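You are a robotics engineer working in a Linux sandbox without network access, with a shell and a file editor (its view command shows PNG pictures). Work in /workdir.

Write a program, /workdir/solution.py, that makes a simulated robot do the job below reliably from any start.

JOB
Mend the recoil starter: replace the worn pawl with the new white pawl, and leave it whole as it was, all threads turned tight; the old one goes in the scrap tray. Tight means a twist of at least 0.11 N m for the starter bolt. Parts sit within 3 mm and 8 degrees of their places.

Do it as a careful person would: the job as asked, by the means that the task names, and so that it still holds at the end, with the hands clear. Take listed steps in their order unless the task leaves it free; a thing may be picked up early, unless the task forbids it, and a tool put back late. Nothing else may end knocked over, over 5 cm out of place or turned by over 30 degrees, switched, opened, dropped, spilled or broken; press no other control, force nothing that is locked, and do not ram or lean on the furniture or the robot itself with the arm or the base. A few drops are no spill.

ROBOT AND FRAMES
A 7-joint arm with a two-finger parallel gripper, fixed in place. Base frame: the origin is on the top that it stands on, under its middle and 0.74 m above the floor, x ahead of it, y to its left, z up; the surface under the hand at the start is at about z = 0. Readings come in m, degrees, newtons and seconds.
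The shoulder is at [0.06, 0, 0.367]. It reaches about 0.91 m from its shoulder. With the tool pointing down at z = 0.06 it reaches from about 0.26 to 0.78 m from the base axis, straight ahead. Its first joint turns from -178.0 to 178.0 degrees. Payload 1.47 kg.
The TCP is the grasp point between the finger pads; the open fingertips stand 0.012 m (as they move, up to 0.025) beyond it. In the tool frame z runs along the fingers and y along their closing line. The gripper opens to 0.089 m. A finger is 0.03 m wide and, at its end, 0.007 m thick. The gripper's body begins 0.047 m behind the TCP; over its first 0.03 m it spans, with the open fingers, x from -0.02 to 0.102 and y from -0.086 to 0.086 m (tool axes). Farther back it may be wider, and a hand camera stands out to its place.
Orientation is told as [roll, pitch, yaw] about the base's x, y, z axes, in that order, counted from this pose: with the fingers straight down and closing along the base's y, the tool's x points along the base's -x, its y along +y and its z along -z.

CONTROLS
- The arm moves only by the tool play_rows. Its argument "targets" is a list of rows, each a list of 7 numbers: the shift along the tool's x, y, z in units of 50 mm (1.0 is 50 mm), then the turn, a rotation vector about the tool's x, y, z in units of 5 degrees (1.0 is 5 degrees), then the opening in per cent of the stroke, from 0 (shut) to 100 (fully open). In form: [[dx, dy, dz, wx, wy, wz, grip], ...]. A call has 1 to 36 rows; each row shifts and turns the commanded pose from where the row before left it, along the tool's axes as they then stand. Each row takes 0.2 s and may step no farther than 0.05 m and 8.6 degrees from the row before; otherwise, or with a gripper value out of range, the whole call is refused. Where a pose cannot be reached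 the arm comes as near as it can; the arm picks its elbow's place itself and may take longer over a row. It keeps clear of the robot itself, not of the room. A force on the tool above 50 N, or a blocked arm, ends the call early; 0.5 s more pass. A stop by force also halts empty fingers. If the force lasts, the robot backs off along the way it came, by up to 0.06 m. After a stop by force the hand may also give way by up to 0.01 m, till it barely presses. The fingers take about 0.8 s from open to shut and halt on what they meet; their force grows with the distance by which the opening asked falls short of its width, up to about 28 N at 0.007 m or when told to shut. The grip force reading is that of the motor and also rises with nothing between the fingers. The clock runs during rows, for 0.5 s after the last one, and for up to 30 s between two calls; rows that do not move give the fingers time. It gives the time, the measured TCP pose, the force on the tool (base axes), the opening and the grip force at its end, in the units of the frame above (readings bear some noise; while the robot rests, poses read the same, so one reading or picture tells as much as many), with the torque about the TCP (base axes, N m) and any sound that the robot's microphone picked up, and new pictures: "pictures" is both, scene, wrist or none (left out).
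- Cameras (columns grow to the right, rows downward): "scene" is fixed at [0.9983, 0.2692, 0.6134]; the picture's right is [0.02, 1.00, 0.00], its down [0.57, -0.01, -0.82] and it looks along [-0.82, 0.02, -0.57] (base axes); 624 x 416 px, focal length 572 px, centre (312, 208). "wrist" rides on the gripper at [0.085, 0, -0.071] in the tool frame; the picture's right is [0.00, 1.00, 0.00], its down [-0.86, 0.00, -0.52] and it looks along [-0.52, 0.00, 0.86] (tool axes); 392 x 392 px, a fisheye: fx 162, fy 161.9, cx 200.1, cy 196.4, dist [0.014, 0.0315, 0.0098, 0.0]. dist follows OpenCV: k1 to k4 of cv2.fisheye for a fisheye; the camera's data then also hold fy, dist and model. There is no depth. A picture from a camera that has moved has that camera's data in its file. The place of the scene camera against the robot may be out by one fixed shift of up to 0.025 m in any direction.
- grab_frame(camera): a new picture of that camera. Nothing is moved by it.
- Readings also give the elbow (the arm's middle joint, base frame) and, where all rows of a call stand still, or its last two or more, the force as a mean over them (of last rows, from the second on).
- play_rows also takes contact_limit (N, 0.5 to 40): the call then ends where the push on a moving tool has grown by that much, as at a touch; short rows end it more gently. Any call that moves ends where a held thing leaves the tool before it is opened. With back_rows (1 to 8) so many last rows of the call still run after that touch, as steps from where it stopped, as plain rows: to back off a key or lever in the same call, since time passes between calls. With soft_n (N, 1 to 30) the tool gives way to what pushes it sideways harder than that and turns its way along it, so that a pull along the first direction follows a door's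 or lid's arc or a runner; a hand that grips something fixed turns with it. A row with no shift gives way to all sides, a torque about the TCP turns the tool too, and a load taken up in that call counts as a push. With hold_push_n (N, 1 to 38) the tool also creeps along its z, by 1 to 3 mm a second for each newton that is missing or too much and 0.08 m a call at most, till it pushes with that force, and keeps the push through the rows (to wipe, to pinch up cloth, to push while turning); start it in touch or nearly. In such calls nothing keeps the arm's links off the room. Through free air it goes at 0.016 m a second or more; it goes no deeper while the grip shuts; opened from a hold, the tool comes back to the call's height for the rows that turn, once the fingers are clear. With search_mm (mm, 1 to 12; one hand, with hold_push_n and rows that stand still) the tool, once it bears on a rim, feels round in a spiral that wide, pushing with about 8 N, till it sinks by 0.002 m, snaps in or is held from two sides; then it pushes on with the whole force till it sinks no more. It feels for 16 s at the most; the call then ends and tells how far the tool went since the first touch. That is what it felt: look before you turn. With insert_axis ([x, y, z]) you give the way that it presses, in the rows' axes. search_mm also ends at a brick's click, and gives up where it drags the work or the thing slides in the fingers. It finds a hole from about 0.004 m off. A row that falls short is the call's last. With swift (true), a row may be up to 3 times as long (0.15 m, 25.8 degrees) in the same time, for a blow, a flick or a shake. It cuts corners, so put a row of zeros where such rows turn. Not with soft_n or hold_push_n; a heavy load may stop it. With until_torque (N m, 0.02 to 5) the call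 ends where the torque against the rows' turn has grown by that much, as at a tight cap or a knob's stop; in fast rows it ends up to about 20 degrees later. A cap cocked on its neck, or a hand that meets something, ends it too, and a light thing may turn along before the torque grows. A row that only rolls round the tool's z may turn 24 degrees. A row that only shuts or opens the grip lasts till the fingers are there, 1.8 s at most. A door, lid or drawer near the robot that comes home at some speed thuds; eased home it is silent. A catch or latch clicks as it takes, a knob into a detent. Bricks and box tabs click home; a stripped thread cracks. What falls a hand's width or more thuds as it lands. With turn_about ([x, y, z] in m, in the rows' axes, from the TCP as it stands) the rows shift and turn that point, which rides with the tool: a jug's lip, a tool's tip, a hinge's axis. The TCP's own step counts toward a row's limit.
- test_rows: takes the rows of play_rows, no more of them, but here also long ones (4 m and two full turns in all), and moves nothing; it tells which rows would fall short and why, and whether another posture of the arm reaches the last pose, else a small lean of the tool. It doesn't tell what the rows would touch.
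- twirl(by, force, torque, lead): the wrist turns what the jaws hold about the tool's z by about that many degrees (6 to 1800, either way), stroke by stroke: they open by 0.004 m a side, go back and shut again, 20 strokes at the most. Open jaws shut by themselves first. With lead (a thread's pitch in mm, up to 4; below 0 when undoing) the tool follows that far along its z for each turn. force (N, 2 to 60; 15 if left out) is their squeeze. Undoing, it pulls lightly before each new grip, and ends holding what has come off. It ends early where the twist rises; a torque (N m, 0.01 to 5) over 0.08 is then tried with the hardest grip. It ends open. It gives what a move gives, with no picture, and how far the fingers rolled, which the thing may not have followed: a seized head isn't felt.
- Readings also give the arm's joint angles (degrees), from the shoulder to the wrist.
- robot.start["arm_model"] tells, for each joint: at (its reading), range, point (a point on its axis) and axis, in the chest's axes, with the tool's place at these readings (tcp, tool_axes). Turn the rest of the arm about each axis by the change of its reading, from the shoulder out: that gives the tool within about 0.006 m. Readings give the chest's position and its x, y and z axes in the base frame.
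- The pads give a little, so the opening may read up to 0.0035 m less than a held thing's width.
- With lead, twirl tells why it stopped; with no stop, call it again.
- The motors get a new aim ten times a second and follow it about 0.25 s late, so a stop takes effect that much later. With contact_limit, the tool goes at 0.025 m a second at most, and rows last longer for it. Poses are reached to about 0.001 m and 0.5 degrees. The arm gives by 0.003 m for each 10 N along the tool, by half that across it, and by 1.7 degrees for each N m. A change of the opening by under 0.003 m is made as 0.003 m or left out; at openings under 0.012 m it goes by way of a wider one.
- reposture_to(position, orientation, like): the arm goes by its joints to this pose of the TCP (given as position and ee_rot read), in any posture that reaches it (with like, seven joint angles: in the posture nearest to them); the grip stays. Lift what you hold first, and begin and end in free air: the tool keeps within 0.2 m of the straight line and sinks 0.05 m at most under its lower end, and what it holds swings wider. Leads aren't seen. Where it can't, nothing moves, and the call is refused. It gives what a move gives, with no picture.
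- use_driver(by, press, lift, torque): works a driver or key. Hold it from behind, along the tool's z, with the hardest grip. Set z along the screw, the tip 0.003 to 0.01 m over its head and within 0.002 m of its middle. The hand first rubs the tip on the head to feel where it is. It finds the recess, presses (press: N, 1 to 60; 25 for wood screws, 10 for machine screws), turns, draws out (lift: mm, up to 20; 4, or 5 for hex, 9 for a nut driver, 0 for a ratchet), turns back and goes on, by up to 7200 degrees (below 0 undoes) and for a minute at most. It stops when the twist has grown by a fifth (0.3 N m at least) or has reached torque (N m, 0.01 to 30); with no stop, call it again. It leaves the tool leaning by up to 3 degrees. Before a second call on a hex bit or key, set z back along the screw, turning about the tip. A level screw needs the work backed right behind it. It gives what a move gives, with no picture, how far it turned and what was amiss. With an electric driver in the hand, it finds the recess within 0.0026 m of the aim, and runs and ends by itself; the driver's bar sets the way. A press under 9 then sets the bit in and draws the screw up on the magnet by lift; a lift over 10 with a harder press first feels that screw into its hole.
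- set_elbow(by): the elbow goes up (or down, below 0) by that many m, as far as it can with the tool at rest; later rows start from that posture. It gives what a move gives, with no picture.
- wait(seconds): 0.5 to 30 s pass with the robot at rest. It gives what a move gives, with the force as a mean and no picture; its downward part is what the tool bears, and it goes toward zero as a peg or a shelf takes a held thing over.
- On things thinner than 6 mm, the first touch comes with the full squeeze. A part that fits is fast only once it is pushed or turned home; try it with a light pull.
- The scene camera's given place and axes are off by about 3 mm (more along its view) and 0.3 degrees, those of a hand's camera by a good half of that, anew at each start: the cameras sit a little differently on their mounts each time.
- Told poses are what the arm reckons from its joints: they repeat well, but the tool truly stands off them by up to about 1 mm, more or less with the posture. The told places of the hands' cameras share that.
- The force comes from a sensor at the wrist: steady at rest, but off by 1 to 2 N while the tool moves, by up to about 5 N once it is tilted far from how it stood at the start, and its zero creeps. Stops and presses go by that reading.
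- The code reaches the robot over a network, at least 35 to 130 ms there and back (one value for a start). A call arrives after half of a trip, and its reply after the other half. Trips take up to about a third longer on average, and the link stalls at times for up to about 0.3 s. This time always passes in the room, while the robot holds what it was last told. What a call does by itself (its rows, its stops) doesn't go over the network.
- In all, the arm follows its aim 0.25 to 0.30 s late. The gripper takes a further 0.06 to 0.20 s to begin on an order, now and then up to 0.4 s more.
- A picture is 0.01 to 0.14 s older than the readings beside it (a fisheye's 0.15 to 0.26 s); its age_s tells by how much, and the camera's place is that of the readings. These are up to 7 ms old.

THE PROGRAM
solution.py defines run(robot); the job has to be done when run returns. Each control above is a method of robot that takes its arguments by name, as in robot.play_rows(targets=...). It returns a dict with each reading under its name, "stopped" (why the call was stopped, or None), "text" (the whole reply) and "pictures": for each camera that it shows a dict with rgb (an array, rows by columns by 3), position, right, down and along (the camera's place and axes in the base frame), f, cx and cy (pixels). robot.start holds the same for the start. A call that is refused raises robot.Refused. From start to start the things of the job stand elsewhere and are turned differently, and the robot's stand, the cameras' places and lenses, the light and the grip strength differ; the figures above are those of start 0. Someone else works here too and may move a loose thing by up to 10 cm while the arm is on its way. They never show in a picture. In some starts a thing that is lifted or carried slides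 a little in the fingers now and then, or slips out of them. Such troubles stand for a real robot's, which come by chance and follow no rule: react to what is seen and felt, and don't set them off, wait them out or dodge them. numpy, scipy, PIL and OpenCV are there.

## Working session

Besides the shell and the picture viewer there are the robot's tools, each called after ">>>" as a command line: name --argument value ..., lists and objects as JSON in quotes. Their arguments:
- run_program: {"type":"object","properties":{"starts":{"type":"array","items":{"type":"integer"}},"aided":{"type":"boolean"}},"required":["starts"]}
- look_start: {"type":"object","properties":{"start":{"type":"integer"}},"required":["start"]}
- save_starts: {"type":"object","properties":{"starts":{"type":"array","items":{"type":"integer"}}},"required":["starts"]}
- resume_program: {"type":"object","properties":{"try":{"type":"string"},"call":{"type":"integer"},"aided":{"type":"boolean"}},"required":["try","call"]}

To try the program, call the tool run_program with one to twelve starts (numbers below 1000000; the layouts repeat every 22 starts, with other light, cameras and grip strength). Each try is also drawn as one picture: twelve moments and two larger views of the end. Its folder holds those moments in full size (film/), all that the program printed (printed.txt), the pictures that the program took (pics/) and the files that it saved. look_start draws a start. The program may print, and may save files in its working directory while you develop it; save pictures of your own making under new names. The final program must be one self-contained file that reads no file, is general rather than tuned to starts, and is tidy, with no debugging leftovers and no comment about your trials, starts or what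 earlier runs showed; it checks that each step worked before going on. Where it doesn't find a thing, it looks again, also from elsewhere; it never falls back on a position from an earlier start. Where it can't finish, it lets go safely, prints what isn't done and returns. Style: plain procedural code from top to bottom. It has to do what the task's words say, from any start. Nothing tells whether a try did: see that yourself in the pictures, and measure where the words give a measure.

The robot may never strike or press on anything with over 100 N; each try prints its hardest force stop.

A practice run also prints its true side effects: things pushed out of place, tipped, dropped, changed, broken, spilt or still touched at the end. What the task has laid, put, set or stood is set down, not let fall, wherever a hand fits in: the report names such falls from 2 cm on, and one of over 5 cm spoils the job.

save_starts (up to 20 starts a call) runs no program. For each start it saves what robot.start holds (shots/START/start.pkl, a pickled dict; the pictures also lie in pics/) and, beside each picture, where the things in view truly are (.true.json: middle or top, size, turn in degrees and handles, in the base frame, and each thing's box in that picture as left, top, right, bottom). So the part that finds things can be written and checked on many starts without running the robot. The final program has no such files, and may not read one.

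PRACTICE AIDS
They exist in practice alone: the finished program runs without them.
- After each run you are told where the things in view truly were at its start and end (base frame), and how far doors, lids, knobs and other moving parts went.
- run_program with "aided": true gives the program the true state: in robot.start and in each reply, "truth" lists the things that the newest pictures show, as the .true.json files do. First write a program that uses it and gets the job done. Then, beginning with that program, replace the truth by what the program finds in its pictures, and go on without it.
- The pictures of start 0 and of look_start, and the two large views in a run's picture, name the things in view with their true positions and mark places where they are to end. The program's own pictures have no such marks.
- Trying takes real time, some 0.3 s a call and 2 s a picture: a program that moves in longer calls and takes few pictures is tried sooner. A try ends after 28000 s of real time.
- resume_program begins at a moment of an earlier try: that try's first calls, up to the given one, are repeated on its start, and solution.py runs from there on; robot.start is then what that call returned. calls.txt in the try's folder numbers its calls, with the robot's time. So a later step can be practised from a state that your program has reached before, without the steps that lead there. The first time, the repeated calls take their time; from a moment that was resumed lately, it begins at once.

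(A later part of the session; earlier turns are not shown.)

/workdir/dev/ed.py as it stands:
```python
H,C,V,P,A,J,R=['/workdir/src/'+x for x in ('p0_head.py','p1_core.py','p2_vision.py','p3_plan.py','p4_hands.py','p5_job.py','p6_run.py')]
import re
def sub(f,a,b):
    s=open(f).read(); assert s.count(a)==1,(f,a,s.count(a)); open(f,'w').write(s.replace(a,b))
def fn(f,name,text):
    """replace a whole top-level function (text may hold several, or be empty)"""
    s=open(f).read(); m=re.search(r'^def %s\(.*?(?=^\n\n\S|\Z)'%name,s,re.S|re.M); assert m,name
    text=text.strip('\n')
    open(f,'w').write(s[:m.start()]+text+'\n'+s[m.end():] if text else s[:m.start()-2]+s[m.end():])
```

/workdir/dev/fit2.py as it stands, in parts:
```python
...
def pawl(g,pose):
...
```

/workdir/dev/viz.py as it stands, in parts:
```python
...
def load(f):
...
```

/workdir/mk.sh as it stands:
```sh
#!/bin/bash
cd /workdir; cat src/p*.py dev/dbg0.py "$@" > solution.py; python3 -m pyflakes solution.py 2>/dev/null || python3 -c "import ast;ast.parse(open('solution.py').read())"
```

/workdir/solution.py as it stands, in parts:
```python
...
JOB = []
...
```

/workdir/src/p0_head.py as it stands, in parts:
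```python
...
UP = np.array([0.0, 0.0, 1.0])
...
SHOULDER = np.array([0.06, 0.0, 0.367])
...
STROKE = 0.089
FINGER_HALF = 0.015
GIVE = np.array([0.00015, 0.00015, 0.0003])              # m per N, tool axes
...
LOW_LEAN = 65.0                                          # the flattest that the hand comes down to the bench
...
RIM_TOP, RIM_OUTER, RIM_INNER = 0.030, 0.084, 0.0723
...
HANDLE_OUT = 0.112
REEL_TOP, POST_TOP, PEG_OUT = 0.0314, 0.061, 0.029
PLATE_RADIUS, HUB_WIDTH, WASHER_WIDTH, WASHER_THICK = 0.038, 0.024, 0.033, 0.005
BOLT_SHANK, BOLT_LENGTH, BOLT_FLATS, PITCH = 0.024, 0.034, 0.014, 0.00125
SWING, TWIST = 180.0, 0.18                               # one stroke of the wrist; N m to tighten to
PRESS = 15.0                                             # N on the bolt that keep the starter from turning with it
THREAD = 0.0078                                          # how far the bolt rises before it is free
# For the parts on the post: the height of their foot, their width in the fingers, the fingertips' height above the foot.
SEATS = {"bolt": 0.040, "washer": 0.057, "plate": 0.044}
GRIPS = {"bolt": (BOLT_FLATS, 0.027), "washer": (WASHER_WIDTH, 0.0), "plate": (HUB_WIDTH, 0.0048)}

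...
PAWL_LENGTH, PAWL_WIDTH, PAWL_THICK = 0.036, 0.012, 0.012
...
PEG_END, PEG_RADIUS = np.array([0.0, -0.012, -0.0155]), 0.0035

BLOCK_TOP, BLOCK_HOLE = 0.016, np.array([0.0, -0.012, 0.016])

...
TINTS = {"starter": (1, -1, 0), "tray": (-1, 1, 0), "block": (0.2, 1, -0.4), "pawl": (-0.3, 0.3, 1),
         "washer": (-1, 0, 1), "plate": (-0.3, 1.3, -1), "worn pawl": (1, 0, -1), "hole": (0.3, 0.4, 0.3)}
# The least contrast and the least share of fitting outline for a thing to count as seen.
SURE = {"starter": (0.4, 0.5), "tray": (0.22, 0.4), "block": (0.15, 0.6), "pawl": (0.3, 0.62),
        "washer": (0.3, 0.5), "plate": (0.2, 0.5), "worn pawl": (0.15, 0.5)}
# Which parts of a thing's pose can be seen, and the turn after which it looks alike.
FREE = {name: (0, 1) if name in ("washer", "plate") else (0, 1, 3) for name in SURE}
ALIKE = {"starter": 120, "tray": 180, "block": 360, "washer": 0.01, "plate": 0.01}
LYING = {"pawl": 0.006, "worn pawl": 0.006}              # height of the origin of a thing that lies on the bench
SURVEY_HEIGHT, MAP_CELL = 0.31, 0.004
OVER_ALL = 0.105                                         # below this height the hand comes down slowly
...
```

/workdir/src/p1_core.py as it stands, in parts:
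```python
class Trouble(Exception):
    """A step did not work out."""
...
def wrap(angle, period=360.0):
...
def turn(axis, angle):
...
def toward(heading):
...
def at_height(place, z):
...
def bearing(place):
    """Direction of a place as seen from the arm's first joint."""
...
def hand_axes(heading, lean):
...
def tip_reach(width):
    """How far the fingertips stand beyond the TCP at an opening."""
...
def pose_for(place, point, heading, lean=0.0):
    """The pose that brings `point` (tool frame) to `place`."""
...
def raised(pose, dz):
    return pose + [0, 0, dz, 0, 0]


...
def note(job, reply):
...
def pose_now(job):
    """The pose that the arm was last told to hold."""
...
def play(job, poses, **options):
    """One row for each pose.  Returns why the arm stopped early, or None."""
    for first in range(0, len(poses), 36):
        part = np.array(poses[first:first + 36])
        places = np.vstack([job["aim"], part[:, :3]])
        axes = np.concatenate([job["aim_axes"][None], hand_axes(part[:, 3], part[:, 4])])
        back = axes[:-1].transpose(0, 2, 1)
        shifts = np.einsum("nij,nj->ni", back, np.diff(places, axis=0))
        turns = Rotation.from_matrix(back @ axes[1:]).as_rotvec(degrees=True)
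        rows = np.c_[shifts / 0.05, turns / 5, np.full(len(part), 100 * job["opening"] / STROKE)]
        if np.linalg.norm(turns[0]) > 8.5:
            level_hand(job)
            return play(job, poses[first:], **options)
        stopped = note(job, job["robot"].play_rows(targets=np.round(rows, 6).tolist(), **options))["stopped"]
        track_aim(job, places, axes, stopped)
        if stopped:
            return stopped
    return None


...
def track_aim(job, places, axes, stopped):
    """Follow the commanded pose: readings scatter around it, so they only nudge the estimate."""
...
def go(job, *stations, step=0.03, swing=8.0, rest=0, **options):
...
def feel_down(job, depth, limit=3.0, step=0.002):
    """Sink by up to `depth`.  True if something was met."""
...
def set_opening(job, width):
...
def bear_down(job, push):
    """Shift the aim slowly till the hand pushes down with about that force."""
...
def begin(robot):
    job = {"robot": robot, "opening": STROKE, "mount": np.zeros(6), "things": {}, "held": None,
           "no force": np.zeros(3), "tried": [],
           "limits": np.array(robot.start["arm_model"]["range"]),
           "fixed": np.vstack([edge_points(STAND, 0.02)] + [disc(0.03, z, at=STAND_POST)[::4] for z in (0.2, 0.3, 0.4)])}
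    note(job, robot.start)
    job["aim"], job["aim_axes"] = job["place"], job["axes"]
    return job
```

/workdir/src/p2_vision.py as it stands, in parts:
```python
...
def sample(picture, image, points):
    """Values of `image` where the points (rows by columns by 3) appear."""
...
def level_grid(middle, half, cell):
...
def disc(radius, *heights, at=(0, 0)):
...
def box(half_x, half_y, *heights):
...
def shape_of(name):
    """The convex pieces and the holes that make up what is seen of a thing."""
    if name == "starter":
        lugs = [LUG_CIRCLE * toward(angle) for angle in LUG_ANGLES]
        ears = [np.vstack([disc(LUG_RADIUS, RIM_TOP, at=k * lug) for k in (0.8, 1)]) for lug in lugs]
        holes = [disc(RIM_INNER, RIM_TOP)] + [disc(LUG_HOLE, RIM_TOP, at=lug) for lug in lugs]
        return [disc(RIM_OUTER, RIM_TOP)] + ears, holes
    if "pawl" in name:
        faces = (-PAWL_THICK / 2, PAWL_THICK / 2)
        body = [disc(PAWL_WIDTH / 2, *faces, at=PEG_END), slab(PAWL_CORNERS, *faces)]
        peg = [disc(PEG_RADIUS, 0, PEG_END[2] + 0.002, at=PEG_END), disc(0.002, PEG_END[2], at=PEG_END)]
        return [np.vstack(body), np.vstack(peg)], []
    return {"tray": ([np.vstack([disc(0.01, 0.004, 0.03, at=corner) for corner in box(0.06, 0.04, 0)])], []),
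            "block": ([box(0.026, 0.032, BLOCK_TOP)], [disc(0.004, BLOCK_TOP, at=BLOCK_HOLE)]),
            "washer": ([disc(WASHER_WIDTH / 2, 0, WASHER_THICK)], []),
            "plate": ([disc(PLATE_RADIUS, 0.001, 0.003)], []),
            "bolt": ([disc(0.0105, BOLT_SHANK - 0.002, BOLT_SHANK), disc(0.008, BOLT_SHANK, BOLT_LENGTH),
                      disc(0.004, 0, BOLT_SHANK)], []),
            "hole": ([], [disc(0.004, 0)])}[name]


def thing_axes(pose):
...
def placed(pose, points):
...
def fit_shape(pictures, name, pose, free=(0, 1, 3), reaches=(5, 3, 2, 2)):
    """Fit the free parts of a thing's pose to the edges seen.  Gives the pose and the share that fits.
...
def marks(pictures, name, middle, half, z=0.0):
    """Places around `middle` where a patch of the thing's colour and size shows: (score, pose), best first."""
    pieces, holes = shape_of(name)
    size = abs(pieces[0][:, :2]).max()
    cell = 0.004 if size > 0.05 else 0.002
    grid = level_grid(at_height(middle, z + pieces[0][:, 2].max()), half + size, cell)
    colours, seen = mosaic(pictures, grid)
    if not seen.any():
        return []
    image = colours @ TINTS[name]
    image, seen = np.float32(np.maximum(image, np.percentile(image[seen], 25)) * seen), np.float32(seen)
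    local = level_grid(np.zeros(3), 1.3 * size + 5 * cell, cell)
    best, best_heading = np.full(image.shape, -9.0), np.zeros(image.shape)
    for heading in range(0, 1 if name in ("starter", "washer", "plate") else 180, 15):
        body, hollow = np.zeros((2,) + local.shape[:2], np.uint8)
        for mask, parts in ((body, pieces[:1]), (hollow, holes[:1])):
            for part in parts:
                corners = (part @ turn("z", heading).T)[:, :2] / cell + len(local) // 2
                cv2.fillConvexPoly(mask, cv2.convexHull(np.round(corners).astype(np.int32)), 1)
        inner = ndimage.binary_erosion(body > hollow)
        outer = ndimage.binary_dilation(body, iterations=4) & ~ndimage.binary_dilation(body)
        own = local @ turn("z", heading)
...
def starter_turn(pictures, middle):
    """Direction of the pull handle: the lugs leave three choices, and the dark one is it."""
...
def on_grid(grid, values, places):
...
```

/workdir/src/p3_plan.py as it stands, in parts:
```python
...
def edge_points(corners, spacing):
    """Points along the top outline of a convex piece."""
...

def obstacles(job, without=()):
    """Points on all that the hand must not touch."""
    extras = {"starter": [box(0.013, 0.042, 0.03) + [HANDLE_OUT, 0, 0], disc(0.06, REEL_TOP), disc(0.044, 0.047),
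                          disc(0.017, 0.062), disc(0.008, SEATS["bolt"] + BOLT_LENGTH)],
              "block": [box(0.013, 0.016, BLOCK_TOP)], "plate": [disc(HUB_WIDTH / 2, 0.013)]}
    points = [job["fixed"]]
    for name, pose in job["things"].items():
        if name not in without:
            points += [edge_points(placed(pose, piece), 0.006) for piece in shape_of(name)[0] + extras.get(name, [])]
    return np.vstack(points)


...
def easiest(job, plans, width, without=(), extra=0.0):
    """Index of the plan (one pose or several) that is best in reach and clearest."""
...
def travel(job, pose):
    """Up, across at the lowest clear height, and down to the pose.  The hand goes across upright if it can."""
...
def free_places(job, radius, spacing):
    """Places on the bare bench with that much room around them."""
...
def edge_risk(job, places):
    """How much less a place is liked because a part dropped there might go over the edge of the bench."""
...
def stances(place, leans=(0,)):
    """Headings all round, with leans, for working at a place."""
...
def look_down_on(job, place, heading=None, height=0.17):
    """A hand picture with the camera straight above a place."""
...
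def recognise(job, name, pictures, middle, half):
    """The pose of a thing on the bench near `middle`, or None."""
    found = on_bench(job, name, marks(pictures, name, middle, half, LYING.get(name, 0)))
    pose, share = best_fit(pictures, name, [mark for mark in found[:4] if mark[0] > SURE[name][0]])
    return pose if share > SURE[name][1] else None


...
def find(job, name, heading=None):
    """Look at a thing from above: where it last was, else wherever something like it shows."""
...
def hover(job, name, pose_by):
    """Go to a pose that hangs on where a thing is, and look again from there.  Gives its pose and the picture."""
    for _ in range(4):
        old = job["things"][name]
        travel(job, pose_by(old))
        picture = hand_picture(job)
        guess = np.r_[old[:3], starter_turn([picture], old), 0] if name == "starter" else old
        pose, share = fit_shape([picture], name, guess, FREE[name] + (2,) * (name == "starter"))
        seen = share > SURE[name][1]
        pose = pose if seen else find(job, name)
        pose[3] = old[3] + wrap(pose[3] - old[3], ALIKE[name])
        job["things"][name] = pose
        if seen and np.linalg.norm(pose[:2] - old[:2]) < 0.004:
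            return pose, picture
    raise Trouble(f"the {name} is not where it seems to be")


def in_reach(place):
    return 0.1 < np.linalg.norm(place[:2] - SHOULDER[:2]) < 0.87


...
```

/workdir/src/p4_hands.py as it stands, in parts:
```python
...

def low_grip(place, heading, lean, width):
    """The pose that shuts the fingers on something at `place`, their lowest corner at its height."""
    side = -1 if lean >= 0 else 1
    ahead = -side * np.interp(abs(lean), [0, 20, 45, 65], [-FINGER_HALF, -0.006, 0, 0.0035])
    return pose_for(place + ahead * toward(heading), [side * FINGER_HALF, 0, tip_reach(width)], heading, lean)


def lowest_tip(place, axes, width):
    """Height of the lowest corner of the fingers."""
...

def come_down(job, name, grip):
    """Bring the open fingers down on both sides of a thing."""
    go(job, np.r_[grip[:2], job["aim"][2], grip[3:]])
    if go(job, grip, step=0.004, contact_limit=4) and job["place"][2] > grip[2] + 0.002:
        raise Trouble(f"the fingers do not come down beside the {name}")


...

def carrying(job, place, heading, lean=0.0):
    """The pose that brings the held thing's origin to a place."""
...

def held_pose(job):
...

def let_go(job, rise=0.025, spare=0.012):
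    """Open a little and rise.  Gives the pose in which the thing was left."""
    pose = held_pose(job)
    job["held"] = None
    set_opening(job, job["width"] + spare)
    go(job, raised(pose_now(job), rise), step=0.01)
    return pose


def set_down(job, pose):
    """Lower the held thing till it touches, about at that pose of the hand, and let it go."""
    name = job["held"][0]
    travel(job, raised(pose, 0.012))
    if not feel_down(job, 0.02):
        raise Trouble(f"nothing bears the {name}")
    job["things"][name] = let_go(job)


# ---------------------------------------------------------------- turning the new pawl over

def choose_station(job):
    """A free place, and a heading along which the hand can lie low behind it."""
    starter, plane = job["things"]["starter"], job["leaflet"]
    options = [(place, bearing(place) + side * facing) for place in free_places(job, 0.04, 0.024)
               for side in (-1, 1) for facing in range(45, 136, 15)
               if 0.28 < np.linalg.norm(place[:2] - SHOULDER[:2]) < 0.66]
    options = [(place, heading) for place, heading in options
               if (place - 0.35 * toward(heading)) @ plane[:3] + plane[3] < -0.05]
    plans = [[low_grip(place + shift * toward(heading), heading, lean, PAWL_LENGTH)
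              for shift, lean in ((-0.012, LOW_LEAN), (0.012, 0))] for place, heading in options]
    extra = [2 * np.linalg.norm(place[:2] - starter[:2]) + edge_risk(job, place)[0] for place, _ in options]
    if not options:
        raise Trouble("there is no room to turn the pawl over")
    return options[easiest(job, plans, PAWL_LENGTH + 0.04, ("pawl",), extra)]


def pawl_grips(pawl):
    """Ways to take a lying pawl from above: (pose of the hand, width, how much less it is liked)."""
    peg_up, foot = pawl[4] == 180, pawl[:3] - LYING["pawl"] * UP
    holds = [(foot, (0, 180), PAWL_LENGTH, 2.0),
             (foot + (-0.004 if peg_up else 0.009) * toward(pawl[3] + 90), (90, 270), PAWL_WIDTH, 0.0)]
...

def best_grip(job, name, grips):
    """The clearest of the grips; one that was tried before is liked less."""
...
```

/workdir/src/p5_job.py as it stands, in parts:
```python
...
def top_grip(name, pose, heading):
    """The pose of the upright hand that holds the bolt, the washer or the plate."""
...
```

```bash
cd /workdir
cat > /tmp/x.py <<'E'
exec(open('/workdir/dev/ed.py').read())
sub(H,"BOLT_SHANK, BOLT_LENGTH, BOLT_FLATS, PITCH = 0.024, 0.034, 0.014, 0.00125","BOLT_SHANK, BOLT_HEAD, BOLT_FLATS, BOLT_THICK, PITCH = 0.022, 0.012, 0.014, 0.008, 0.00125   # origin under its flange")
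sub(H,"SWING, TWIST = 180.0","SWING, TWIST = 240.0")
sub(H,'SEATS = {"bolt": 0.040,','SEATS = {"bolt": 0.062,')
sub(H,'"bolt": (BOLT_FLATS, 0.027)','"bolt": (BOLT_FLATS, 0.005)')
sub(H,"the height of their foot, their width in the fingers, the fingertips' height above the foot","the height of their seat, their width in the fingers, the fingertips' height above the seat")
sub(H,"BLOCK_TOP, BLOCK_HOLE = 0.016, np.array([0.0, -0.012, 0.016])","BLOCK_TOP, BLOCK_HOLE, HOLE_DEPTH = 0.016, np.array([0.0, -0.012, 0.016]), 0.011")
sub(H,'"worn pawl": (1, 0, -1), "hole": (0.3, 0.4, 0.3)}','"worn pawl": (0.3, 1, -1.5), "bolt": (-0.7, 0.3, 1)}')
sub(H,'"block": (0.15, 0.6)','"block": (0.15, 0.55)')
sub(H,'"worn pawl": (0.15, 0.5)}','"worn pawl": (0.15, 0.5), "bolt": (0.1, 0.45)}')
sub(H,'{"pawl": 0.006, "worn pawl": 0.006}                #','{"pawl": 0.006, "worn pawl": 0.006, "bolt": 0.01}   #')
sub(H,"SURVEY_HEIGHT, MAP_CELL","BOLT_LIES = 73.5                                         # the roll of a bolt that lies on its flange and its foot\nSURVEY_HEIGHT, MAP_CELL")
sub(V,'''            "bolt": ([disc(0.0105, BOLT_SHANK - 0.002, BOLT_SHANK), disc(0.008, BOLT_SHANK, BOLT_LENGTH),
                      disc(0.004, 0, BOLT_SHANK)], []),
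            "hole": ([], [disc(0.004, 0)])}[name]''','''            "bolt": ([disc(0.0077, 0, BOLT_HEAD), disc(0.0105, 0, 0.002), disc(BOLT_THICK / 2, 0, -BOLT_SHANK)], [])}[name]''')
sub(V,'grid = level_grid(at_height(middle, z + pieces[0][:, 2].max()), half + size, cell)','grid = level_grid(at_height(middle, z + pieces[0][:, 2].max() * (name != "bolt")), half + size, cell)')
sub(V,'("starter", "washer", "plate") else 180','("starter", "washer", "plate", "bolt") else 180')
fn(V,'guesses','''
def guesses(pictures, name, pose, fallen):
    """The poses that a mark may stand for.  A fallen part may lie in more ways."""
    if name == "starter":
        return [np.r_[pose[:3], starter_turn(pictures, pose), 0]]
    if "pawl" in name:
        turns = [(flip, roll) for flip in (0, 180) for roll in (0, 90, 180, 270)]
    elif name == "bolt":
        turns = [(heading, BOLT_LIES) for heading in range(0, 360, 30)] + [(0, 0), (0, 180)] * fallen
    elif name in SEATS:
        turns = [(0, 0)] + [(heading, 20) for heading in range(0, 360, 60)] * fallen
    else:
        turns = [(flip, 0) for flip in range(0, ALIKE[name], 90)]
    return [pose + [0, 0, 0, heading, roll] for heading, roll in turns]
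''')
fn(V,'best_fit','''
def best_fit(pictures, name, found, fallen=False):
    """The pose that fits best among those that the marks stand for, and its share."""
    free = range(4 if "pawl" in name else 5) if fallen else FREE[name]
    fits = [fit_shape(pictures, name, guess, free) for _, pose in found for guess in guesses(pictures, name, pose, fallen)]
    return max(fits, key=lambda fit: fit[1], default=(None, 0.0))
''')
sub(C,'''        track_aim(job, places, axes, stopped)
''','''        track_aim(job, places, axes, stopped)
        if job["held"] and job["width"] < 0.003:
            raise Trouble(f"the {job['held'][0]} slipped from the fingers")
''')
fn(C,'spin','''
def spin(job, angle, sink=0.0, pace=20.0, push=0.0, **options):
    """Roll the upright hand clockwise, sinking a little and pushing lightly.  Returns why it stopped early, or None."""
    count, grip = int(np.ceil(abs(angle) / pace)), 100 * job["opening"] / STROKE
    rows = [[0, 0, sink / count / 0.05, 0, 0, angle / count / 5, grip]] * count
    if push:
        down, up = ([[0, 0, sign * push * GIVE[2] / 3 / 0.05, 0, 0, 0, grip]] * 3 for sign in (1, -1))
        rows = down + rows + up
    stopped = note(job, job["robot"].play_rows(targets=rows, **options))["stopped"]
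    job["aim"] = job["place"] if stopped else job["aim"] - sink * UP
    if stopped:
        turned = Rotation.from_matrix(job["aim_axes"].T @ job["axes"]).as_rotvec(degrees=True)[2]
        angle = angle / 2 + wrap(turned - angle / 2)
    job["aim_axes"] = job["aim_axes"] @ turn("z", angle)
    return stopped
''')
sub(C,'''"no force": np.zeros(3), "tried": [],
''','''"no force": np.zeros(3), "tried": [], "side": 0, "astray": None,
           "seated": {"bolt", "washer", "plate", "worn pawl", "good pawl"},
''')
fn(P,'obstacles','''
def seat(job, name):
    """The pose of a part in its place on the starter.  The worn pawl's side is 0 or 180 degrees from the handle."""
    starter = job["things"]["starter"]
    if name in SEATS:
        return raised(starter, SEATS[name])
    reel = starter + [0, 0, 0, job["side"] + 180 * (name == "good pawl"), 0]
    return np.r_[placed(reel, [PEG_OUT, -PEG_END[1], REEL_TOP + PAWL_THICK / 2]), reel[3:]]


def obstacles(job, without=()):
    """Points on all that the hand must not touch."""
    extras = {"starter": [box(0.013, 0.042, 0.03) + [HANDLE_OUT, 0, 0], disc(0.06, 0.026), disc(0.04, REEL_TOP),
                          disc(0.0105, SEATS["plate"]), disc(0.007, POST_TOP)],
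              "block": [box(0.013, 0.016, BLOCK_TOP)], "plate": [disc(HUB_WIDTH / 2, 0.013)]}
    points, things = [job["fixed"]], dict(job["things"])
    things.update({name: seat(job, name) for name in job["seated"] if "starter" in things})
    for name, pose in things.items():
        if name not in without:
            points += [edge_points(placed(pose, piece), 0.006) for piece in shape_of(name)[0] + extras.get(name, [])]
    return np.vstack(points)
''')
sub(P,'''def in_reach(place):''','''def locate(job, name):
    """Find a part that got away, at any height: near where it was, on the starter, in the tray, or on the bench."""
    things = job["things"]
    for spot in (things.pop(name, things["starter"]), things["starter"], things["tray"]):
        for _ in range(2):
            pictures = [look_down_on(job, spot[:3] + 0.045 * toward(angle), height=0.2) for angle in (0, 120, 240)]
            pose, share = spot_fallen(job, name, pictures, spot)
            if share < SURE[name][1] - 0.1:
                break
            if np.linalg.norm(pose[:2] - spot[:2]) < 0.045:
                return pose
            spot = pose
    return find(job, name)


def spot_fallen(job, name, pictures, middle):
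    """The likeliest pose of a fallen part near `middle`, and its share."""
    found = [mark for z in np.arange(0, 0.07, 0.015) for mark in marks(pictures, name, middle, 0.13, z + LYING.get(name, 0))
             if on_grid(job["grid"], job["bench"], mark[1])[0]
             and (name != "pawl" or np.linalg.norm(mark[1][:2] - seat(job, "good pawl")[:2]) > 0.012)]
    return best_fit(pictures, name, sorted(found, key=lambda mark: -mark[0])[:6], fallen=True)


def in_reach(place):''')
sub(P,'''    """Go to a pose that hangs on where a thing is, and look again from there.  Gives its pose and the picture."""
    for _ in range(4):
        old = job["things"][name]
        travel(job, pose_by(old))''','''    """Go to a pose that hangs on where a thing is, and look again from there.  Gives the thing's pose."""
    for _ in range(4):
        old = job["things"][name]
        travel(job, pose_by())''')
sub(P,"            return pose, picture\n","            return pose\n")
sub(P,"ALIKE[name])\n","180 if name == \"block\" and job[\"bolt stands\"] else ALIKE[name])\n")
sub(C,'"astray": None,\n','"astray": None, "bolt stands": False,\n')
E
python3 /tmp/x.py
python3 - <<'E'
s=open('/workdir/src/p4_hands.py').read()
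a=s.index('def low_grip'); b=s.index('def come_down'); c=s.index('def carrying'); d=s.index('def let_go'); e=s.index('def pawl_grips'); f=s.index('def best_grip')
open('/workdir/src/p4_hands.py','w').write(s[:b]+'''def top_grip(name, pose, heading, lean=0.0):
    """The pose of the hand that holds the bolt, the washer or the plate along its axis."""
    width, tips = GRIPS[name]
    return pose_for(pose[:3], [0, 0, tips + tip_reach(width)], heading, lean)


def come_down(job, name, grip):
    """Bring the open fingers down on both sides of a thing."""
    if np.linalg.norm(grip[:2] - job["aim"][:2]) > 0.001:
        go(job, np.r_[grip[:2], job["aim"][2], grip[3:]])
    if go(job, grip, step=0.004, contact_limit=4) and job["place"][2] > grip[2] + 0.002:
        raise Trouble(f"the fingers do not come down beside the {name}")


def shut_on(job, name, pose, width):
    """Shut the fingers, check that the thing is between them, and note how it sits in the hand."""
    set_opening(job, 0)
    if abs(job["width"] - width) > 0.0028:
        raise Trouble(f"the {name} is not in the fingers")
    point = (pose[:3] - job["place"]) @ job["axes"]
    point[1] *= abs(point[1]) > 0.003
    job["things"].pop(name, None)
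    job["seated"].discard(name)
    job["held"] = [name, point, job["axes"].T @ thing_axes(pose)]


def take(job, name, pose, grip, width):
    """From just above: come down, shut and lift.  For a grip at the very bench, touch that first and ease off."""
    axes = hand_axes(*grip[3:])
    if lowest_tip(grip, axes, width) > 0.002:
        come_down(job, name, grip)
    else:
        met = go(job, raised(grip, -0.005), step=0.004, contact_limit=3)
        bench = lowest_tip(job["place"], job["axes"], job["width"])
        if not met or bench > 0.003:
            raise Trouble(f"the fingers do not come down beside the {name}")
        pose = raised(pose, bench)
        go(job, raised(pose_now(job), 0.001 + (tip_reach(job["width"]) - tip_reach(width)) * axes[2, 2]))
    shut_on(job, name, pose, width)
    lift(job, 0.015)


def fetch(job, name, grip, width):
    """Go and take a loose thing."""
    set_opening(job, width + 0.012)
    travel(job, raised(grip, 0.035))
    take(job, name, job["things"][name], grip, width)


def lift(job, height):
    if go(job, raised(pose_now(job), height), step=0.005, contact_limit=5):
        raise Trouble(f"the {job['held'][0]} does not come away")


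'''+s[c:d]+'''def let_go(job, rise=0.025, spare=0.012):
    """Open a little and rise."""
    job["things"][job["held"][0]], job["held"] = held_pose(job), None
    set_opening(job, job["width"] + spare)
    go(job, raised(pose_now(job), rise), step=0.01)


def set_down(job, pose):
    """Lower the held thing till it touches, about at that pose of the hand, and let it go."""
    travel(job, raised(pose, 0.02))
    if not feel_down(job, 0.04, step=0.003):
        raise Trouble(f"nothing bears the {job['held'][0]}")
    let_go(job)


def park(job):
    """Set the held thing down on free bench near the starter."""
    name, starter, pose = job["held"][0], job["things"]["starter"], held_pose(job)
    radius = max(abs(np.vstack(shape_of(name)[0])).max(), 0.02)
    lean = pose_now(job)[4] - (pose[4] if name in ("washer", "plate") else 0)
    places = [place for place in free_places(job, radius + 0.016, 0.016)
              if np.linalg.norm(place - job["station"][0]) > radius + 0.07]
    poses = np.array([carrying(job, at_height(place, LYING.get(name, 0)), bearing(place) + facing, lean)
                      for place in places for facing in (0, -90, 90)])
    if not places:
        raise Trouble(f"there is no room for the {name}")
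    extra = 5 * np.linalg.norm(poses[:, :2] - starter[:2], axis=1) + 0.3 * edge_risk(job, poses)
    set_down(job, poses[easiest(job, poses, job["width"] + 0.03, extra=extra)])
    job["things"][name][2] = LYING.get(name, 0)


def fit_in(job, mouth, depth):
    """Lower the held thing by `depth` from the pose `mouth` into its place; peck round about while it stands on the rim."""
    for count in range(36):
        offset = 0.00036 * np.sqrt(count) * toward(180 + 137.5 * count) * [1 + count / 36, 1, 0]
        above = raised(mouth, 0.004) + np.r_[turn("z", mouth[3]) @ offset, 0, 0]
        if count:
            above[2] = max(above[2], job["place"][2] + 0.002)
            go(job, np.r_[job["aim"][:2], above[2:]], above, step=0.005, rest=1)
        else:
            go(job, np.r_[above[:2], job["aim"][2], above[3:]], above, step=0.005, contact_limit=4)
        feel_down(job, job["aim"][2] - mouth[2] + depth + 0.003, step=0.0015)
        if job["place"][2] < mouth[2] - 0.6 * depth:
            return
    raise Trouble(f"the {job['held'][0]} does not go into its place")


# ---------------------------------------------------------------- parts that lie about

'''+s[e:f]+'''def loose_grips(name, pose):
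    """Ways to take a loose part from above: (pose of the hand, width, how much less it is liked)."""
    if "pawl" in name:
        return pawl_grips(pose)
    if name == "bolt" and abs(wrap(pose[4])) > 40:
        shank = pose[:3] - LYING[name] * UP + (FINGER_HALF + 0.003) * toward(pose[3])
        return [(low_grip(shank, pose[3] + facing, 0, BOLT_THICK), BOLT_THICK, 0.0) for facing in (0, 180)]
    ways = [(pose[3] + facing, share * pose[4] * np.cos(np.radians(facing)),
             abs(pose[4]) * (abs(np.sin(np.radians(facing))) / 2 + (1 - share) / 5))
            for facing in range(0, 360, 15) for share in (1, 0.5)]
    return [(top_grip(name, pose, heading, lean), GRIPS[name][0], dislike) for heading, lean, dislike in ways]


def pick_up(job, name):
    """Take a loose part with the clearest grip; one that was tried before is liked less."""
    poses, widths, extra = (np.array(column) for column in zip(*loose_grips(name, job["things"][name])))
    for tried in job["tried"]:
        extra += 8 * (np.linalg.norm((poses - tried)[:, :3], axis=1) < 0.005) * (abs(wrap(poses[:, 3] - tried[3], 180)) < 20)
    best = easiest(job, raised(poses, 0.003), widths + 0.012, (name,), extra)
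    job["tried"].append(poses[best])
    fetch(job, name, poses[best], widths[best])


def choose_station(job, name):
    """A free place for a lying part, and a heading along which the hand can lie low behind it."""
    things, plane = job["things"], job["leaflet"]
    bolt = disc(0.0105, 0.04, at=placed(things["block"], BLOCK_HOLE))
    planned = dict(job, fixed=np.vstack([job["fixed"], bolt]), things={key: things[key] for key in things if key != name})
    options = [(place, bearing(place) + side * facing, edge_risk(job, place)[0])
               for place in free_places(planned, 0.04, 0.024) for side in (-1, 1) for facing in range(45, 136, 15)]
    options = [(place, heading, dislike + 2 * np.linalg.norm(place[:2] - things["starter"][:2])
                - 3 * at_station(things[name], place, heading)) for place, heading, dislike in options
               if 0.28 < np.linalg.norm(place[:2] - SHOULDER[:2]) < 0.66
               and (place - 0.35 * toward(heading)) @ plane[:3] + plane[3] < -0.05]
    if not options:
        raise Trouble(f"there is no room to turn the {name} over")
    plans = [[low_grip(place + shift * toward(heading), heading, lean, PAWL_LENGTH)
              for shift, lean in ((-0.012, LOW_LEAN), (0.012, 0))] for place, heading, _ in options]
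    job["station"] = options[easiest(planned, plans, PAWL_LENGTH + 0.04, extra=[option[2] for option in options])][:2]


def at_station(pose, place, heading):
    return np.linalg.norm(pose[:2] - place[:2]) < 0.018 and abs(wrap(pose[3] - heading)) < 12


def flat_grip(name, pose):
    """The grip with the hand lying low: the bolt by its head, a pawl by its middle to roll it or by its top to fit it."""
    behind = 0.0095 if name == "bolt" else PAWL_THICK / 2 * (pose[4] == 90)
    width = BOLT_FLATS if name == "bolt" else PAWL_LENGTH
    return low_grip(at_height(pose, 0) - behind * toward(pose[3]), pose[3], LOW_LEAN, width), width


def lay_ready(job, name):
    """Get the new pawl or a fallen bolt to lie where the hand can take it with the peg or the shank pointing ahead."""
    for count in range(9):
        pose = find(job, name, job["things"][name][3] if name in job["things"] else None)
        if count == 0:
            choose_station(job, name)
        place, heading = job["station"]
        if not at_station(pose, place, heading):
            pick_up(job, name)
            turns, (start, lean) = np.array([0, -60, 60, -120, 120]), pose_now(job)[3:]
            poses = [carrying(job, at_height(place, pose[2]), start + heading - pose[3] + off, lean) for off in turns]
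            set_down(job, poses[easiest(job, poses, job["width"] + 0.012, extra=abs(turns) / 6)])
        elif name == "pawl" and pose[4] != 90:
            fetch(job, name, *flat_grip(name, pose))
            set_down(job, carrying(job, at_height(place, 0.008), heading))
        else:
            return
    raise Trouble(f"the {name} does not come to lie right")


def in_seat(job, name, pose):
    """Whether a part sits in its place; a pawl may yet be swung about its peg."""
    point = PEG_END if "pawl" in name else np.zeros(3)
    off = placed(pose, point) - placed(seat(job, name), point)
    play_room = THREAD + 0.004 if name == "bolt" else 0.003
    return np.hypot(*off[:2]) < 0.0028 and -0.004 < off[2] < play_room and abs(wrap(pose[4])) < 6


def in_tray(job, pose):
    tray = job["things"]["tray"]
    return np.all(abs((pose[:3] - tray[:3]) @ thing_axes(tray)) < [0.065, 0.045, 0.022])


def gather(job, name):
    """Find a part that got away; unless it is in its seat or lies flat on the bench, lay it on the bench."""
    set_opening(job, STROKE)
    pose = job["things"][name] = locate(job, name)
    job["seated"].discard(name)
    if np.linalg.norm(pose[:2] - job["things"]["starter"][:2]) < RIM_OUTER:
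        hover(job, "starter", lambda: pose_now(job))
    if in_seat(job, name, pose):
        job["seated"].add(name)
        del job["things"][name]
    elif name == "bolt" and abs(wrap(pose[4])) < 15 and np.linalg.norm(pose[:2] - job["things"]["block"][:2]) < 0.02:
        job["bolt stands"] = True
    elif pose[2] < LYING.get(name, 0) + 0.003 + 0.005 * (name in LYING) and not in_tray(job, pose):
        find(job, name)
    elif name != "worn pawl" or not in_tray(job, pose):
        pick_up(job, name)
        park(job)
''')
open('/workdir/src/p5_job.py','w').write('''

# ---------------------------------------------------------------- the bolt

def flats_heading(bolt, facing):
    """The heading nearest to `facing` at which the fingers meet two flats of the bolt."""
    return facing + wrap(bolt[3] + 30 - facing, 60)


def touch_bolt(job, facing):
    """The pose of the bolt in the post, its height felt with the shut fingers.  They end open, just over its head."""
    def bolt_by():
        return seat(job, "bolt") + [0, 0, 0, job.get("bolt turned", 0), 0]

    set_opening(job, 0)
    heading = flats_heading(bolt_by(), bearing(bolt_by()[:3]) + facing)
    hover(job, "starter", lambda: raised(top_grip("bolt", bolt_by(), heading), 0.03))
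    bolt = bolt_by()
    if not go(job, top_grip("bolt", bolt, heading), step=0.003, contact_limit=3):
        raise Trouble("the bolt is not in the post")
    bolt[2] = max(bolt[2], job["place"][2] - tip_reach(0) - BOLT_HEAD)
    go(job, raised(pose_now(job), 0.005))
    set_opening(job, 0.028)
    return bolt


def regrip(job, bolt, facing):
    """Let go of the bolt, roll the hand back for the next stroke and shut on the head again."""
    set_opening(job, 0.028)
    grip = top_grip("bolt", bolt, flats_heading(bolt, bearing(bolt[:3]) + facing))
    back = wrap(pose_now(job)[3] - bearing(bolt[:3])) - wrap(grip[3] - bearing(bolt[:3]))
    if abs(back) > 1:
        spin(job, back, pace=24)
    if abs(job["place"][2] - job["aim"][2]) > 0.0009:
        job["aim"] = at_height(job["aim"], job["place"][2])
    if np.linalg.norm(job["aim"] - grip[:3]) > 0.0005:
        go(job, grip, step=0.002, contact_limit=4)
    set_opening(job, 0)
    if abs(job["width"] - BOLT_FLATS) > 0.003:
        raise Trouble("the bolt is not in the fingers")


def stroke(job, bolt, angle, **options):
    """Turn the held bolt clockwise, following its thread.  Updates `bolt`; returns why it stopped early, or None."""
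    start, home = pose_now(job)[3], seat(job, "bolt")
    stopped = spin(job, angle, PITCH * angle / 360, **options)
    turned = angle / 2 + wrap(start - pose_now(job)[3] - angle / 2)
    bolt[2:4] = max(bolt[2] - PITCH * turned / 360, home[2]), pose_now(job)[3] + 30
    job["bolt turned"] = bolt[3] - home[3]
    return stopped


def unscrew_bolt(job):
    """Turn the bolt out, stroke by stroke, till a light pull meets no resistance."""
    bolt = touch_bolt(job, -SWING / 2)
    for count in range(18):
        regrip(job, bolt, -SWING / 2)
        if count == 0:
            bear_down(job, PRESS)
            stroke(job, bolt, -120, pace=6)
            bear_down(job, 0)
        elif stroke(job, bolt, -SWING, push=PRESS / 2):
            raise Trouble("the bolt does not turn")
        if bolt[2] > seat(job, "bolt")[2] + THREAD:
            bolt[2], grip = seat(job, "bolt")[2] + THREAD, pose_now(job)
            if not go(job, raised(grip, 0.005), step=0.0007, contact_limit=2.5) and job["force"][2] > -2:
                bolt[:3] = job["place"] - (GRIPS["bolt"][1] + tip_reach(BOLT_FLATS)) * UP
                shut_on(job, "bolt", bolt, BOLT_FLATS)
                lift(job, 0.015)
                return
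            go(job, grip, step=0.0007)
    raise Trouble("the bolt does not come free")


def stand_bolt(job):
    """Stand the bolt in the hole of the block, out of the post or up from the bench."""
    def mouth_by(stance):
        return carrying(job, placed(job["things"]["block"], BLOCK_HOLE) + BOLT_SHANK * UP, *stance)

    if job["bolt stands"]:
        return
    if "bolt" in job["seated"]:
        unscrew_bolt(job)
    else:
        lay_ready(job, "bolt")
        fetch(job, "bolt", *flat_grip("bolt", job["things"]["bolt"]))
    ways = stances(job["things"]["block"][:3], [pose_now(job)[4] - held_pose(job)[4]])
    stance = ways[easiest(job, [raised(mouth_by(way), -HOLE_DEPTH) for way in ways], 0.03, ("block",))]
    hover(job, "block", lambda: raised(mouth_by(stance), 0.025))
    fit_in(job, mouth_by(stance), HOLE_DEPTH)
    let_go(job)
    job["bolt stands"] = True


def insert_bolt(job):
    """Take the bolt from the block and stand it in the post."""
    def bolt_by():
        return np.r_[placed(things["block"], BLOCK_HOLE) + (BOLT_SHANK - HOLE_DEPTH) * UP, heading + 30, 0]

    def mouth_by():
        return carrying(job, raised(things["starter"], POST_TOP + BOLT_SHANK), bearing(things["starter"][:3]) + SWING / 2)

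    if "bolt" in job["seated"]:
        return
    stand_bolt(job)
    things = job["things"]
    grips = [top_grip("bolt", things["bolt"], things["bolt"][3] + angle) for angle in range(30, 360, 60)]
    heading = grips[easiest(job, grips, 0.03, ("block", "bolt"))][3]
    set_opening(job, 0.03)
    hover(job, "block", lambda: raised(top_grip("bolt", bolt_by(), heading), 0.04))
    job["bolt stands"] = False
    take(job, "bolt", bolt_by(), top_grip("bolt", bolt_by(), heading), BOLT_FLATS)
    hover(job, "starter", lambda: raised(mouth_by(), 0.015))
    fit_in(job, mouth_by(), 0.013)
    let_go(job)
    job["bolt turned"] = things.pop("bolt")[3] - things["starter"][3]
    job["seated"].add("bolt")


def tighten_bolt(job):
    """Turn the bolt in till it bears, then nip it up in small steps, reading the twist after each."""
    bolt, twist = touch_bolt(job, SWING / 2), 0.0
    for _ in range(20):
        regrip(job, bolt, SWING / 2)
        slack, near = job["reply"]["moment"][2], bolt[2] < seat(job, "bolt")[2] + 0.003
        if stroke(job, bolt, SWING, pace=8 if near else 15, push=PRESS / 2, until_torque=0.06):
            bear_down(job, PRESS)
            for _ in range(8):
                stroke(job, bolt, 4, pace=2)
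                twist = job["reply"]["moment"][2] - slack
                if twist > TWIST:
                    break
            stroke(job, bolt, -3, pace=2)
            bear_down(job, 0)
        if twist > TWIST:
            set_opening(job, 0.028)
            go(job, raised(pose_now(job), 0.025))
            if touch_bolt(job, 0)[2] > seat(job, "bolt")[2] + 0.0022:
                raise Trouble("the bolt is tight but stands too high")
            return
    raise Trouble("the bolt does not come tight")


# ---------------------------------------------------------------- the washer and the plate

def take_off(job, name):
    """Lift the washer or the plate off the post and lay it on the bench."""
    def grip_by():
        return top_grip(name, seat(job, name), bearing(seat(job, name)[:3]))

    if name in job["seated"]:
        set_opening(job, GRIPS[name][0] + 0.014)
        hover(job, "starter", lambda: raised(grip_by(), 0.035))
        come_down(job, name, grip_by())
        shut_on(job, name, seat(job, name), GRIPS[name][0])
        lift(job, POST_TOP - SEATS[name] + 0.006)
        park(job)


def see_seated(job, name):
    """Look whether the part that was just let go sits in its place.  Gives its pose."""
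    picture = look_down_on(job, job["things"]["starter"], height=0.19)
    hover(job, "starter", lambda: pose_now(job))
    pose, share = fit_shape([picture], name, seat(job, name), FREE[name])
    if share < SURE[name][1] - 0.15 or not in_seat(job, name, pose):
        raise Trouble(f"the {name} does not sit in its place")
    job["things"].pop(name, None)
    job["seated"].add(name)
    return pose


def put_back(job, name):
    """Take the plate or the washer from the bench and lay it over the post, turned as it was."""
    def grip_by():
        return top_grip(name, things[name], heading)

    def mouth_by():
        return carrying(job, raised(things["starter"], POST_TOP), bearing(things["starter"][:3]))

    if name in job["seated"]:
        return
    things, width = job["things"], GRIPS[name][0]
    grips = np.array([top_grip(name, things[name], heading) for heading, _ in stances(things[name][:3])])
    turned = grips[:, 3] - things[name][3] - bearing(things["starter"][:3]) + things["starter"][3]
    heading = grips[easiest(job, grips, width + 0.014, (name,), abs(wrap(turned)) / 15)][3]
    set_opening(job, width + 0.014)
    pose = hover(job, name, lambda: raised(grip_by(), 0.05))
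    take(job, name, pose, grip_by(), width)
    hover(job, "starter", lambda: raised(mouth_by(), 0.02))
    fit_in(job, mouth_by(), POST_TOP - SEATS[name])
    let_go(job, 0.04)
    see_seated(job, name)


# ---------------------------------------------------------------- the pawls

def side_grip(pawl):
    """The grip on a pawl in the reel: by its sides near the tip, clear of the post."""
    return pose_for(placed(pawl, [-0.0003, 0.0135, -0.0027]), [0, 0, tip_reach(PAWL_WIDTH)],
                    bearing(pawl[:3]) + wrap(pawl[3] + 91.5 - bearing(pawl[:3]), 180))


def tell_worn(job):
    """See on which side of the reel the brown pawl sits."""
    picture = look_down_on(job, job["things"]["starter"], height=0.18)
    hover(job, "starter", lambda: pose_now(job))
    spots = np.array([placed(seat(job, name), [(0, y, PAWL_THICK / 2) for y in (-0.012, -0.006, 0, 0.006)])
                      for name in ("worn pawl", "good pawl")])
    brown = np.median(np.log(sample(picture, picture["rgb"], spots) + 8) @ TINTS["worn pawl"], 1)
    if abs(brown[0] - brown[1]) < 0.25:
        raise Trouble("the worn pawl cannot be told from the good one")
    job["side"] += 180 * int(np.argmax(brown))


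def scrap_pawl(job):
    """Draw the worn pawl out and set it down in the tray."""
    name, things = "worn pawl", job["things"]
    tray = find(job, "tray")
    if name in job["seated"]:
        set_opening(job, PAWL_WIDTH + 0.009)
        hover(job, "starter", lambda: raised(side_grip(seat(job, name)), 0.045))
        take(job, name, seat(job, name), side_grip(seat(job, name)), PAWL_WIDTH)
    elif not in_tray(job, things[name]):
        pick_up(job, name)
    if job["held"]:
        poses = np.array([carrying(job, at_height(tray, 0.02), *way) for way in stances(tray[:3], (0, 15, -15, 30, -30, 45))])
        set_down(job, poses[easiest(job, poses, job["width"] + 0.014, extra=abs(poses[:, 4]) / 30)])
        find(job, "tray")
        if not in_tray(job, things[name] * [1, 1, 0, 1, 1]):
            raise Trouble("the worn pawl is not in the tray")


def swing_home(job, name, pose):
    """Swing a pawl about its peg till it lies as it should."""
    off = wrap(seat(job, name)[3] - pose[3])
    if abs(off) > 4:
        grip, peg = side_grip(pose), placed(pose, PEG_END)
        set_opening(job, PAWL_WIDTH + 0.009)
        travel(job, raised(grip, 0.035))
        come_down(job, name, grip)
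        set_opening(job, 0)
        arc = [np.r_[peg + turn("z", part) @ (grip[:3] - peg), grip[3] + part, 0] for part in np.linspace(0, off, 5)]
        go(job, *arc, swing=3, contact_limit=3)
        set_opening(job, PAWL_WIDTH + 0.009)
        go(job, raised(pose_now(job), 0.04), step=0.01)
        if abs(wrap(seat(job, name)[3] - see_seated(job, name)[3])) > 6:
            raise Trouble(f"the {name} lies askew")


def fit_pawl(job):
    """Take the new pawl by its top and put its peg into the empty hole of the reel."""
    def mouth_by():
        home = seat(job, "pawl")
        return carrying(job, raised(home, -PEG_END[2] - PAWL_THICK / 2), home[3], LOW_LEAN - 90)

    if "pawl" not in job["seated"]:
        lay_ready(job, "pawl")
        fetch(job, "pawl", *flat_grip("pawl", job["things"]["pawl"]))
        hover(job, "starter", lambda: raised(mouth_by(), 0.035))
        fit_in(job, mouth_by(), 0.005)
        let_go(job, 0.04, 0.008)
    swing_home(job, "pawl", see_seated(job, "pawl"))
''')
s=open('/workdir/src/p4_hands.py').read(); a=s.index('def gather'); g=s[a:]; open('/workdir/src/p4_hands.py','w').write(s[:a-2])
g=g.replace('''        del job["things"][name]
''','''        del job["things"][name]
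        if "pawl" in name:
            swing_home(job, name, pose)
''')
open('/workdir/src/p6_run.py','w').write('''

# ---------------------------------------------------------------- the whole job

'''+g+'''

def free_hand(job):
    """Set down whatever the fingers still hold, open them and rise clear."""
    if job["held"] and job["width"] > 0.003:
        try:
            lift(job, 0.02)
            park(job)
        except Trouble:
            if job["held"] and job["width"] > 0.003:
                feel_down(job, job["aim"][2], step=0.004)
    if job["held"]:
        job["things"][job["held"][0]], job["held"] = held_pose(job), None
    if job["opening"] == 0:
        set_opening(job, job["width"] + 0.008)
    go(job, raised(pose_now(job), np.clip(0.14 - job["aim"][2], 0, 0.06)), step=0.005, contact_limit=8)


def attempt(job, part, step, *arguments):
    """Do a step; when it goes wrong, free the hand, see to the part and try again.  True once it has worked."""
    for count in range(7):
        try:
            if count:
                free_hand(job)
                if part:
                    gather(job, part)
            step(job, *arguments)
            return True
        except (Trouble, job["robot"].Refused) as trouble:
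            print(f"Trying again: {trouble}")
    return False


def run(robot):
    job = begin(robot)
    steps = [("find the things", None, survey),
             ("lay the new pawl ready", "pawl", lay_ready, "pawl"),
             ("take the bolt out", "bolt", stand_bolt),
             ("take the washer off", "washer", take_off, "washer"),
             ("take the plate off", "plate", take_off, "plate"),
             ("tell the pawls apart", None, tell_worn),
             ("scrap the worn pawl", "worn pawl", scrap_pawl),
             ("fit the new pawl", "pawl", fit_pawl),
             ("put the plate back", "plate", put_back, "plate"),
             ("put the washer back", "washer", put_back, "washer"),
             ("put the bolt in", "bolt", insert_bolt),
             ("tighten the bolt", None, tighten_bolt)]
    while steps and attempt(job, *steps[0][1:]):
        steps.pop(0)
    attempt(job, None, free_hand)
    print("Not done: " + ", ".join(step[0] for step in steps) if steps else "The starter is mended.")
''')
E
sed -i 's/ "astray": None,//' src/p1_core.py
cat > dev/dbg0.py <<'E'


# ---- debug harness
import pickle, time, traceback
np.set_printoptions(suppress=True, linewidth=200, precision=4)
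LOG = open('log.txt', 'w'); TRUTH = []; JOB = []; DROP = {}
TRUE = {'pawl': 'white pawl', 'worn pawl': 'worn pawl', 'bolt': 'starter bolt', 'washer': 'brake washer', 'plate': 'guide plate'}
def say(*a): print(*a, file=LOG, flush=True)
def short(job, tag=''):
    r = job['reply']
    say('   ', tag, r['time'], r['position'], np.round(pose_now(job)[3:], 1), 'err', np.round((job['place'] - job['aim']) * 1000, 1), 'F', r['contact_force'], 'M', r['moment'][2], 'w', r['width'], 'q', np.round(r['joint angles']).astype(int).tolist(), (r['stopped'] or '')[:70])
class Spy:
    def __init__(s, r):
        s.r = r; s.start = r.start; s.Refused = r.Refused; s.n = 0
        s.rng = np.random.default_rng(int(r.start['pictures']['wrist']['rgb'].sum()) + DROP.get('seed', 0) if 'wrist' in r.start.get('pictures', {}) else 1)
    def __getattr__(s, k):
        def f(**kw):
            job = JOB[0]
            if k == 'play_rows' and job['held'] and DROP.get(job['held'][0], 0) > 0 and len(kw['targets']) > 3 and s.rng.random() < DROP['p']:
                DROP[job['held'][0]] -= 1; rows = kw['targets']; say('INJECT', job['held'][0])
                s.r.play_rows(**dict(kw, targets=rows[:s.rng.integers(1, len(rows))]))
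                s.r.play_rows(targets=[[0] * 6 + [100 * (job['width'] + .02) / STROKE]]); s.r.wait(seconds=.5)
                s.n += 4; r = s.r.play_rows(targets=[[0] * 7])
                return dict(r, stopped='injected')
            r = getattr(s.r, k)(**kw); s.n += 1
            if k == 'grab_frame' and r.get('truth') and kw['camera'] == 'wrist':
                TRUTH[:] = r['truth']
                if job['held']: say('    H', job['held'][0], held_pose(job), [(t['centre'], t['yaw'], t['tilt']) for t in TRUTH if t['name'] == TRUE[job['held'][0]]])
            return r
        return f
def tr(job, *names):
    for t in TRUTH:
        if any(n in t['name'] for n in names): say('    T', t['name'], t.get('centre'), t['yaw'], t.get('tilt'), t.get('foot_top_z'))
def brief(v):
    if isinstance(v, (str, int, bool, type(None))): return str(v)
    if isinstance(v, float): return '%.4f' % v
    if isinstance(v, np.ndarray): return str(v) if v.size < 12 else '..'
    if isinstance(v, tuple): return '(' + ', '.join(brief(x) for x in v) + ')'
    return getattr(v, '__name__', '.')
def trace(*names, state=False):
    def wrapit(name, fn):
        def g(*a, **k):
            if not state: say('#%d' % JOB[0]['robot'].n, name, *[brief(x) for x in a if not isinstance(x, dict)])
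            try: r = fn(*a, **k)
            finally:
                if state: short(JOB[0], '#%d ' % JOB[0]['robot'].n + name + str(list(k.values()) or ''))
            if not state and r is not None: say('   =', name, brief(r))
            return r
        g.__name__ = name
        return g
    for n in names:
        if n in globals(): globals()[n] = wrapit(n, globals()[n])
_begin, _attempt, _spot, _print, _run = begin, attempt, spot_fallen, print, run
def begin(robot):
    JOB[:] = [_begin(Spy(robot))]; return JOB[0]
def save(job, tag):
    pickle.dump({k: v for k, v in job.items() if k not in ('robot', 'reply')}, open('job_%d.pkl' % job['robot'].n, 'wb')); say('STEP', tag, 'call', job['robot'].n)
def attempt(job, part, step, *a):
    save(job, ' '.join([step.__name__, *a])); r = _attempt(job, part, step, *a); tr(job, 'recoil', TRUE.get(part, 'zzz')); return r
def spot_fallen(job, name, pictures, middle):
    pickle.dump((name, middle, pictures, list(TRUTH), {k: job[k] for k in ('things', 'grid', 'bench', 'side', 'seated')}), open('fall_%d.pkl' % job['robot'].n, 'wb'))
    tr(job, TRUE[name]); return _spot(job, name, pictures, middle)
def print(*a, **k):
    if k: return _print(*a, **k)
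    say('PRINT', *a); _print(str(a[0]).replace('Trying again: the ', '')[:70])
def run(robot):
    try: _run(robot)
    except Exception as e: say(traceback.format_exc()); _print('CRASH', repr(e)[:100])
trace('play', 'set_opening', 'spin', state=True)
trace('find', 'recognise', 'first_look', 'choose_station', 'take', 'set_down', 'let_go', 'shut_on', 'fit_in', 'see_seated', 'hover', 'come_down', 'park', 'bear_down', 'touch_bolt', 'gather', 'locate', 'spot_fallen', 'free_hand', 'swing_home')
def resume(robot, path, call):
    job = begin(robot); now = dict(job)
    job.update(pickle.load(open('/workdir/' + path, 'rb')))
    job['robot'].n = call; job['reply'] = now['reply']
    return job
E
echo > dev/e0.py; ./mk.sh dev/e0.py
```

```text
Traceback (most recent call last):
  File "/tmp/x.py", line 11, in <module>
    sub(H,'{"pawl": 0.006, "worn pawl": 0.006}                #','{"pawl": 0.006, "worn pawl": 0.006, "bolt": 0.01}   #')
    ~~~^^^^^^^^^^^^^^^^^^^^^^^^^^^^^^^^^^^^^^^^^^^^^^^^^^^^^^^^^^^^^^^^^^^^^^^^^^^^^^^^^^^^^^^^^^^^^^^^^^^^^^^^^^^^^^^^^^
  File "<string>", line 4, in sub
AssertionError: ('/workdir/src/p0_head.py', '{"pawl": 0.006, "worn pawl": 0.006}                #', 0)
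```

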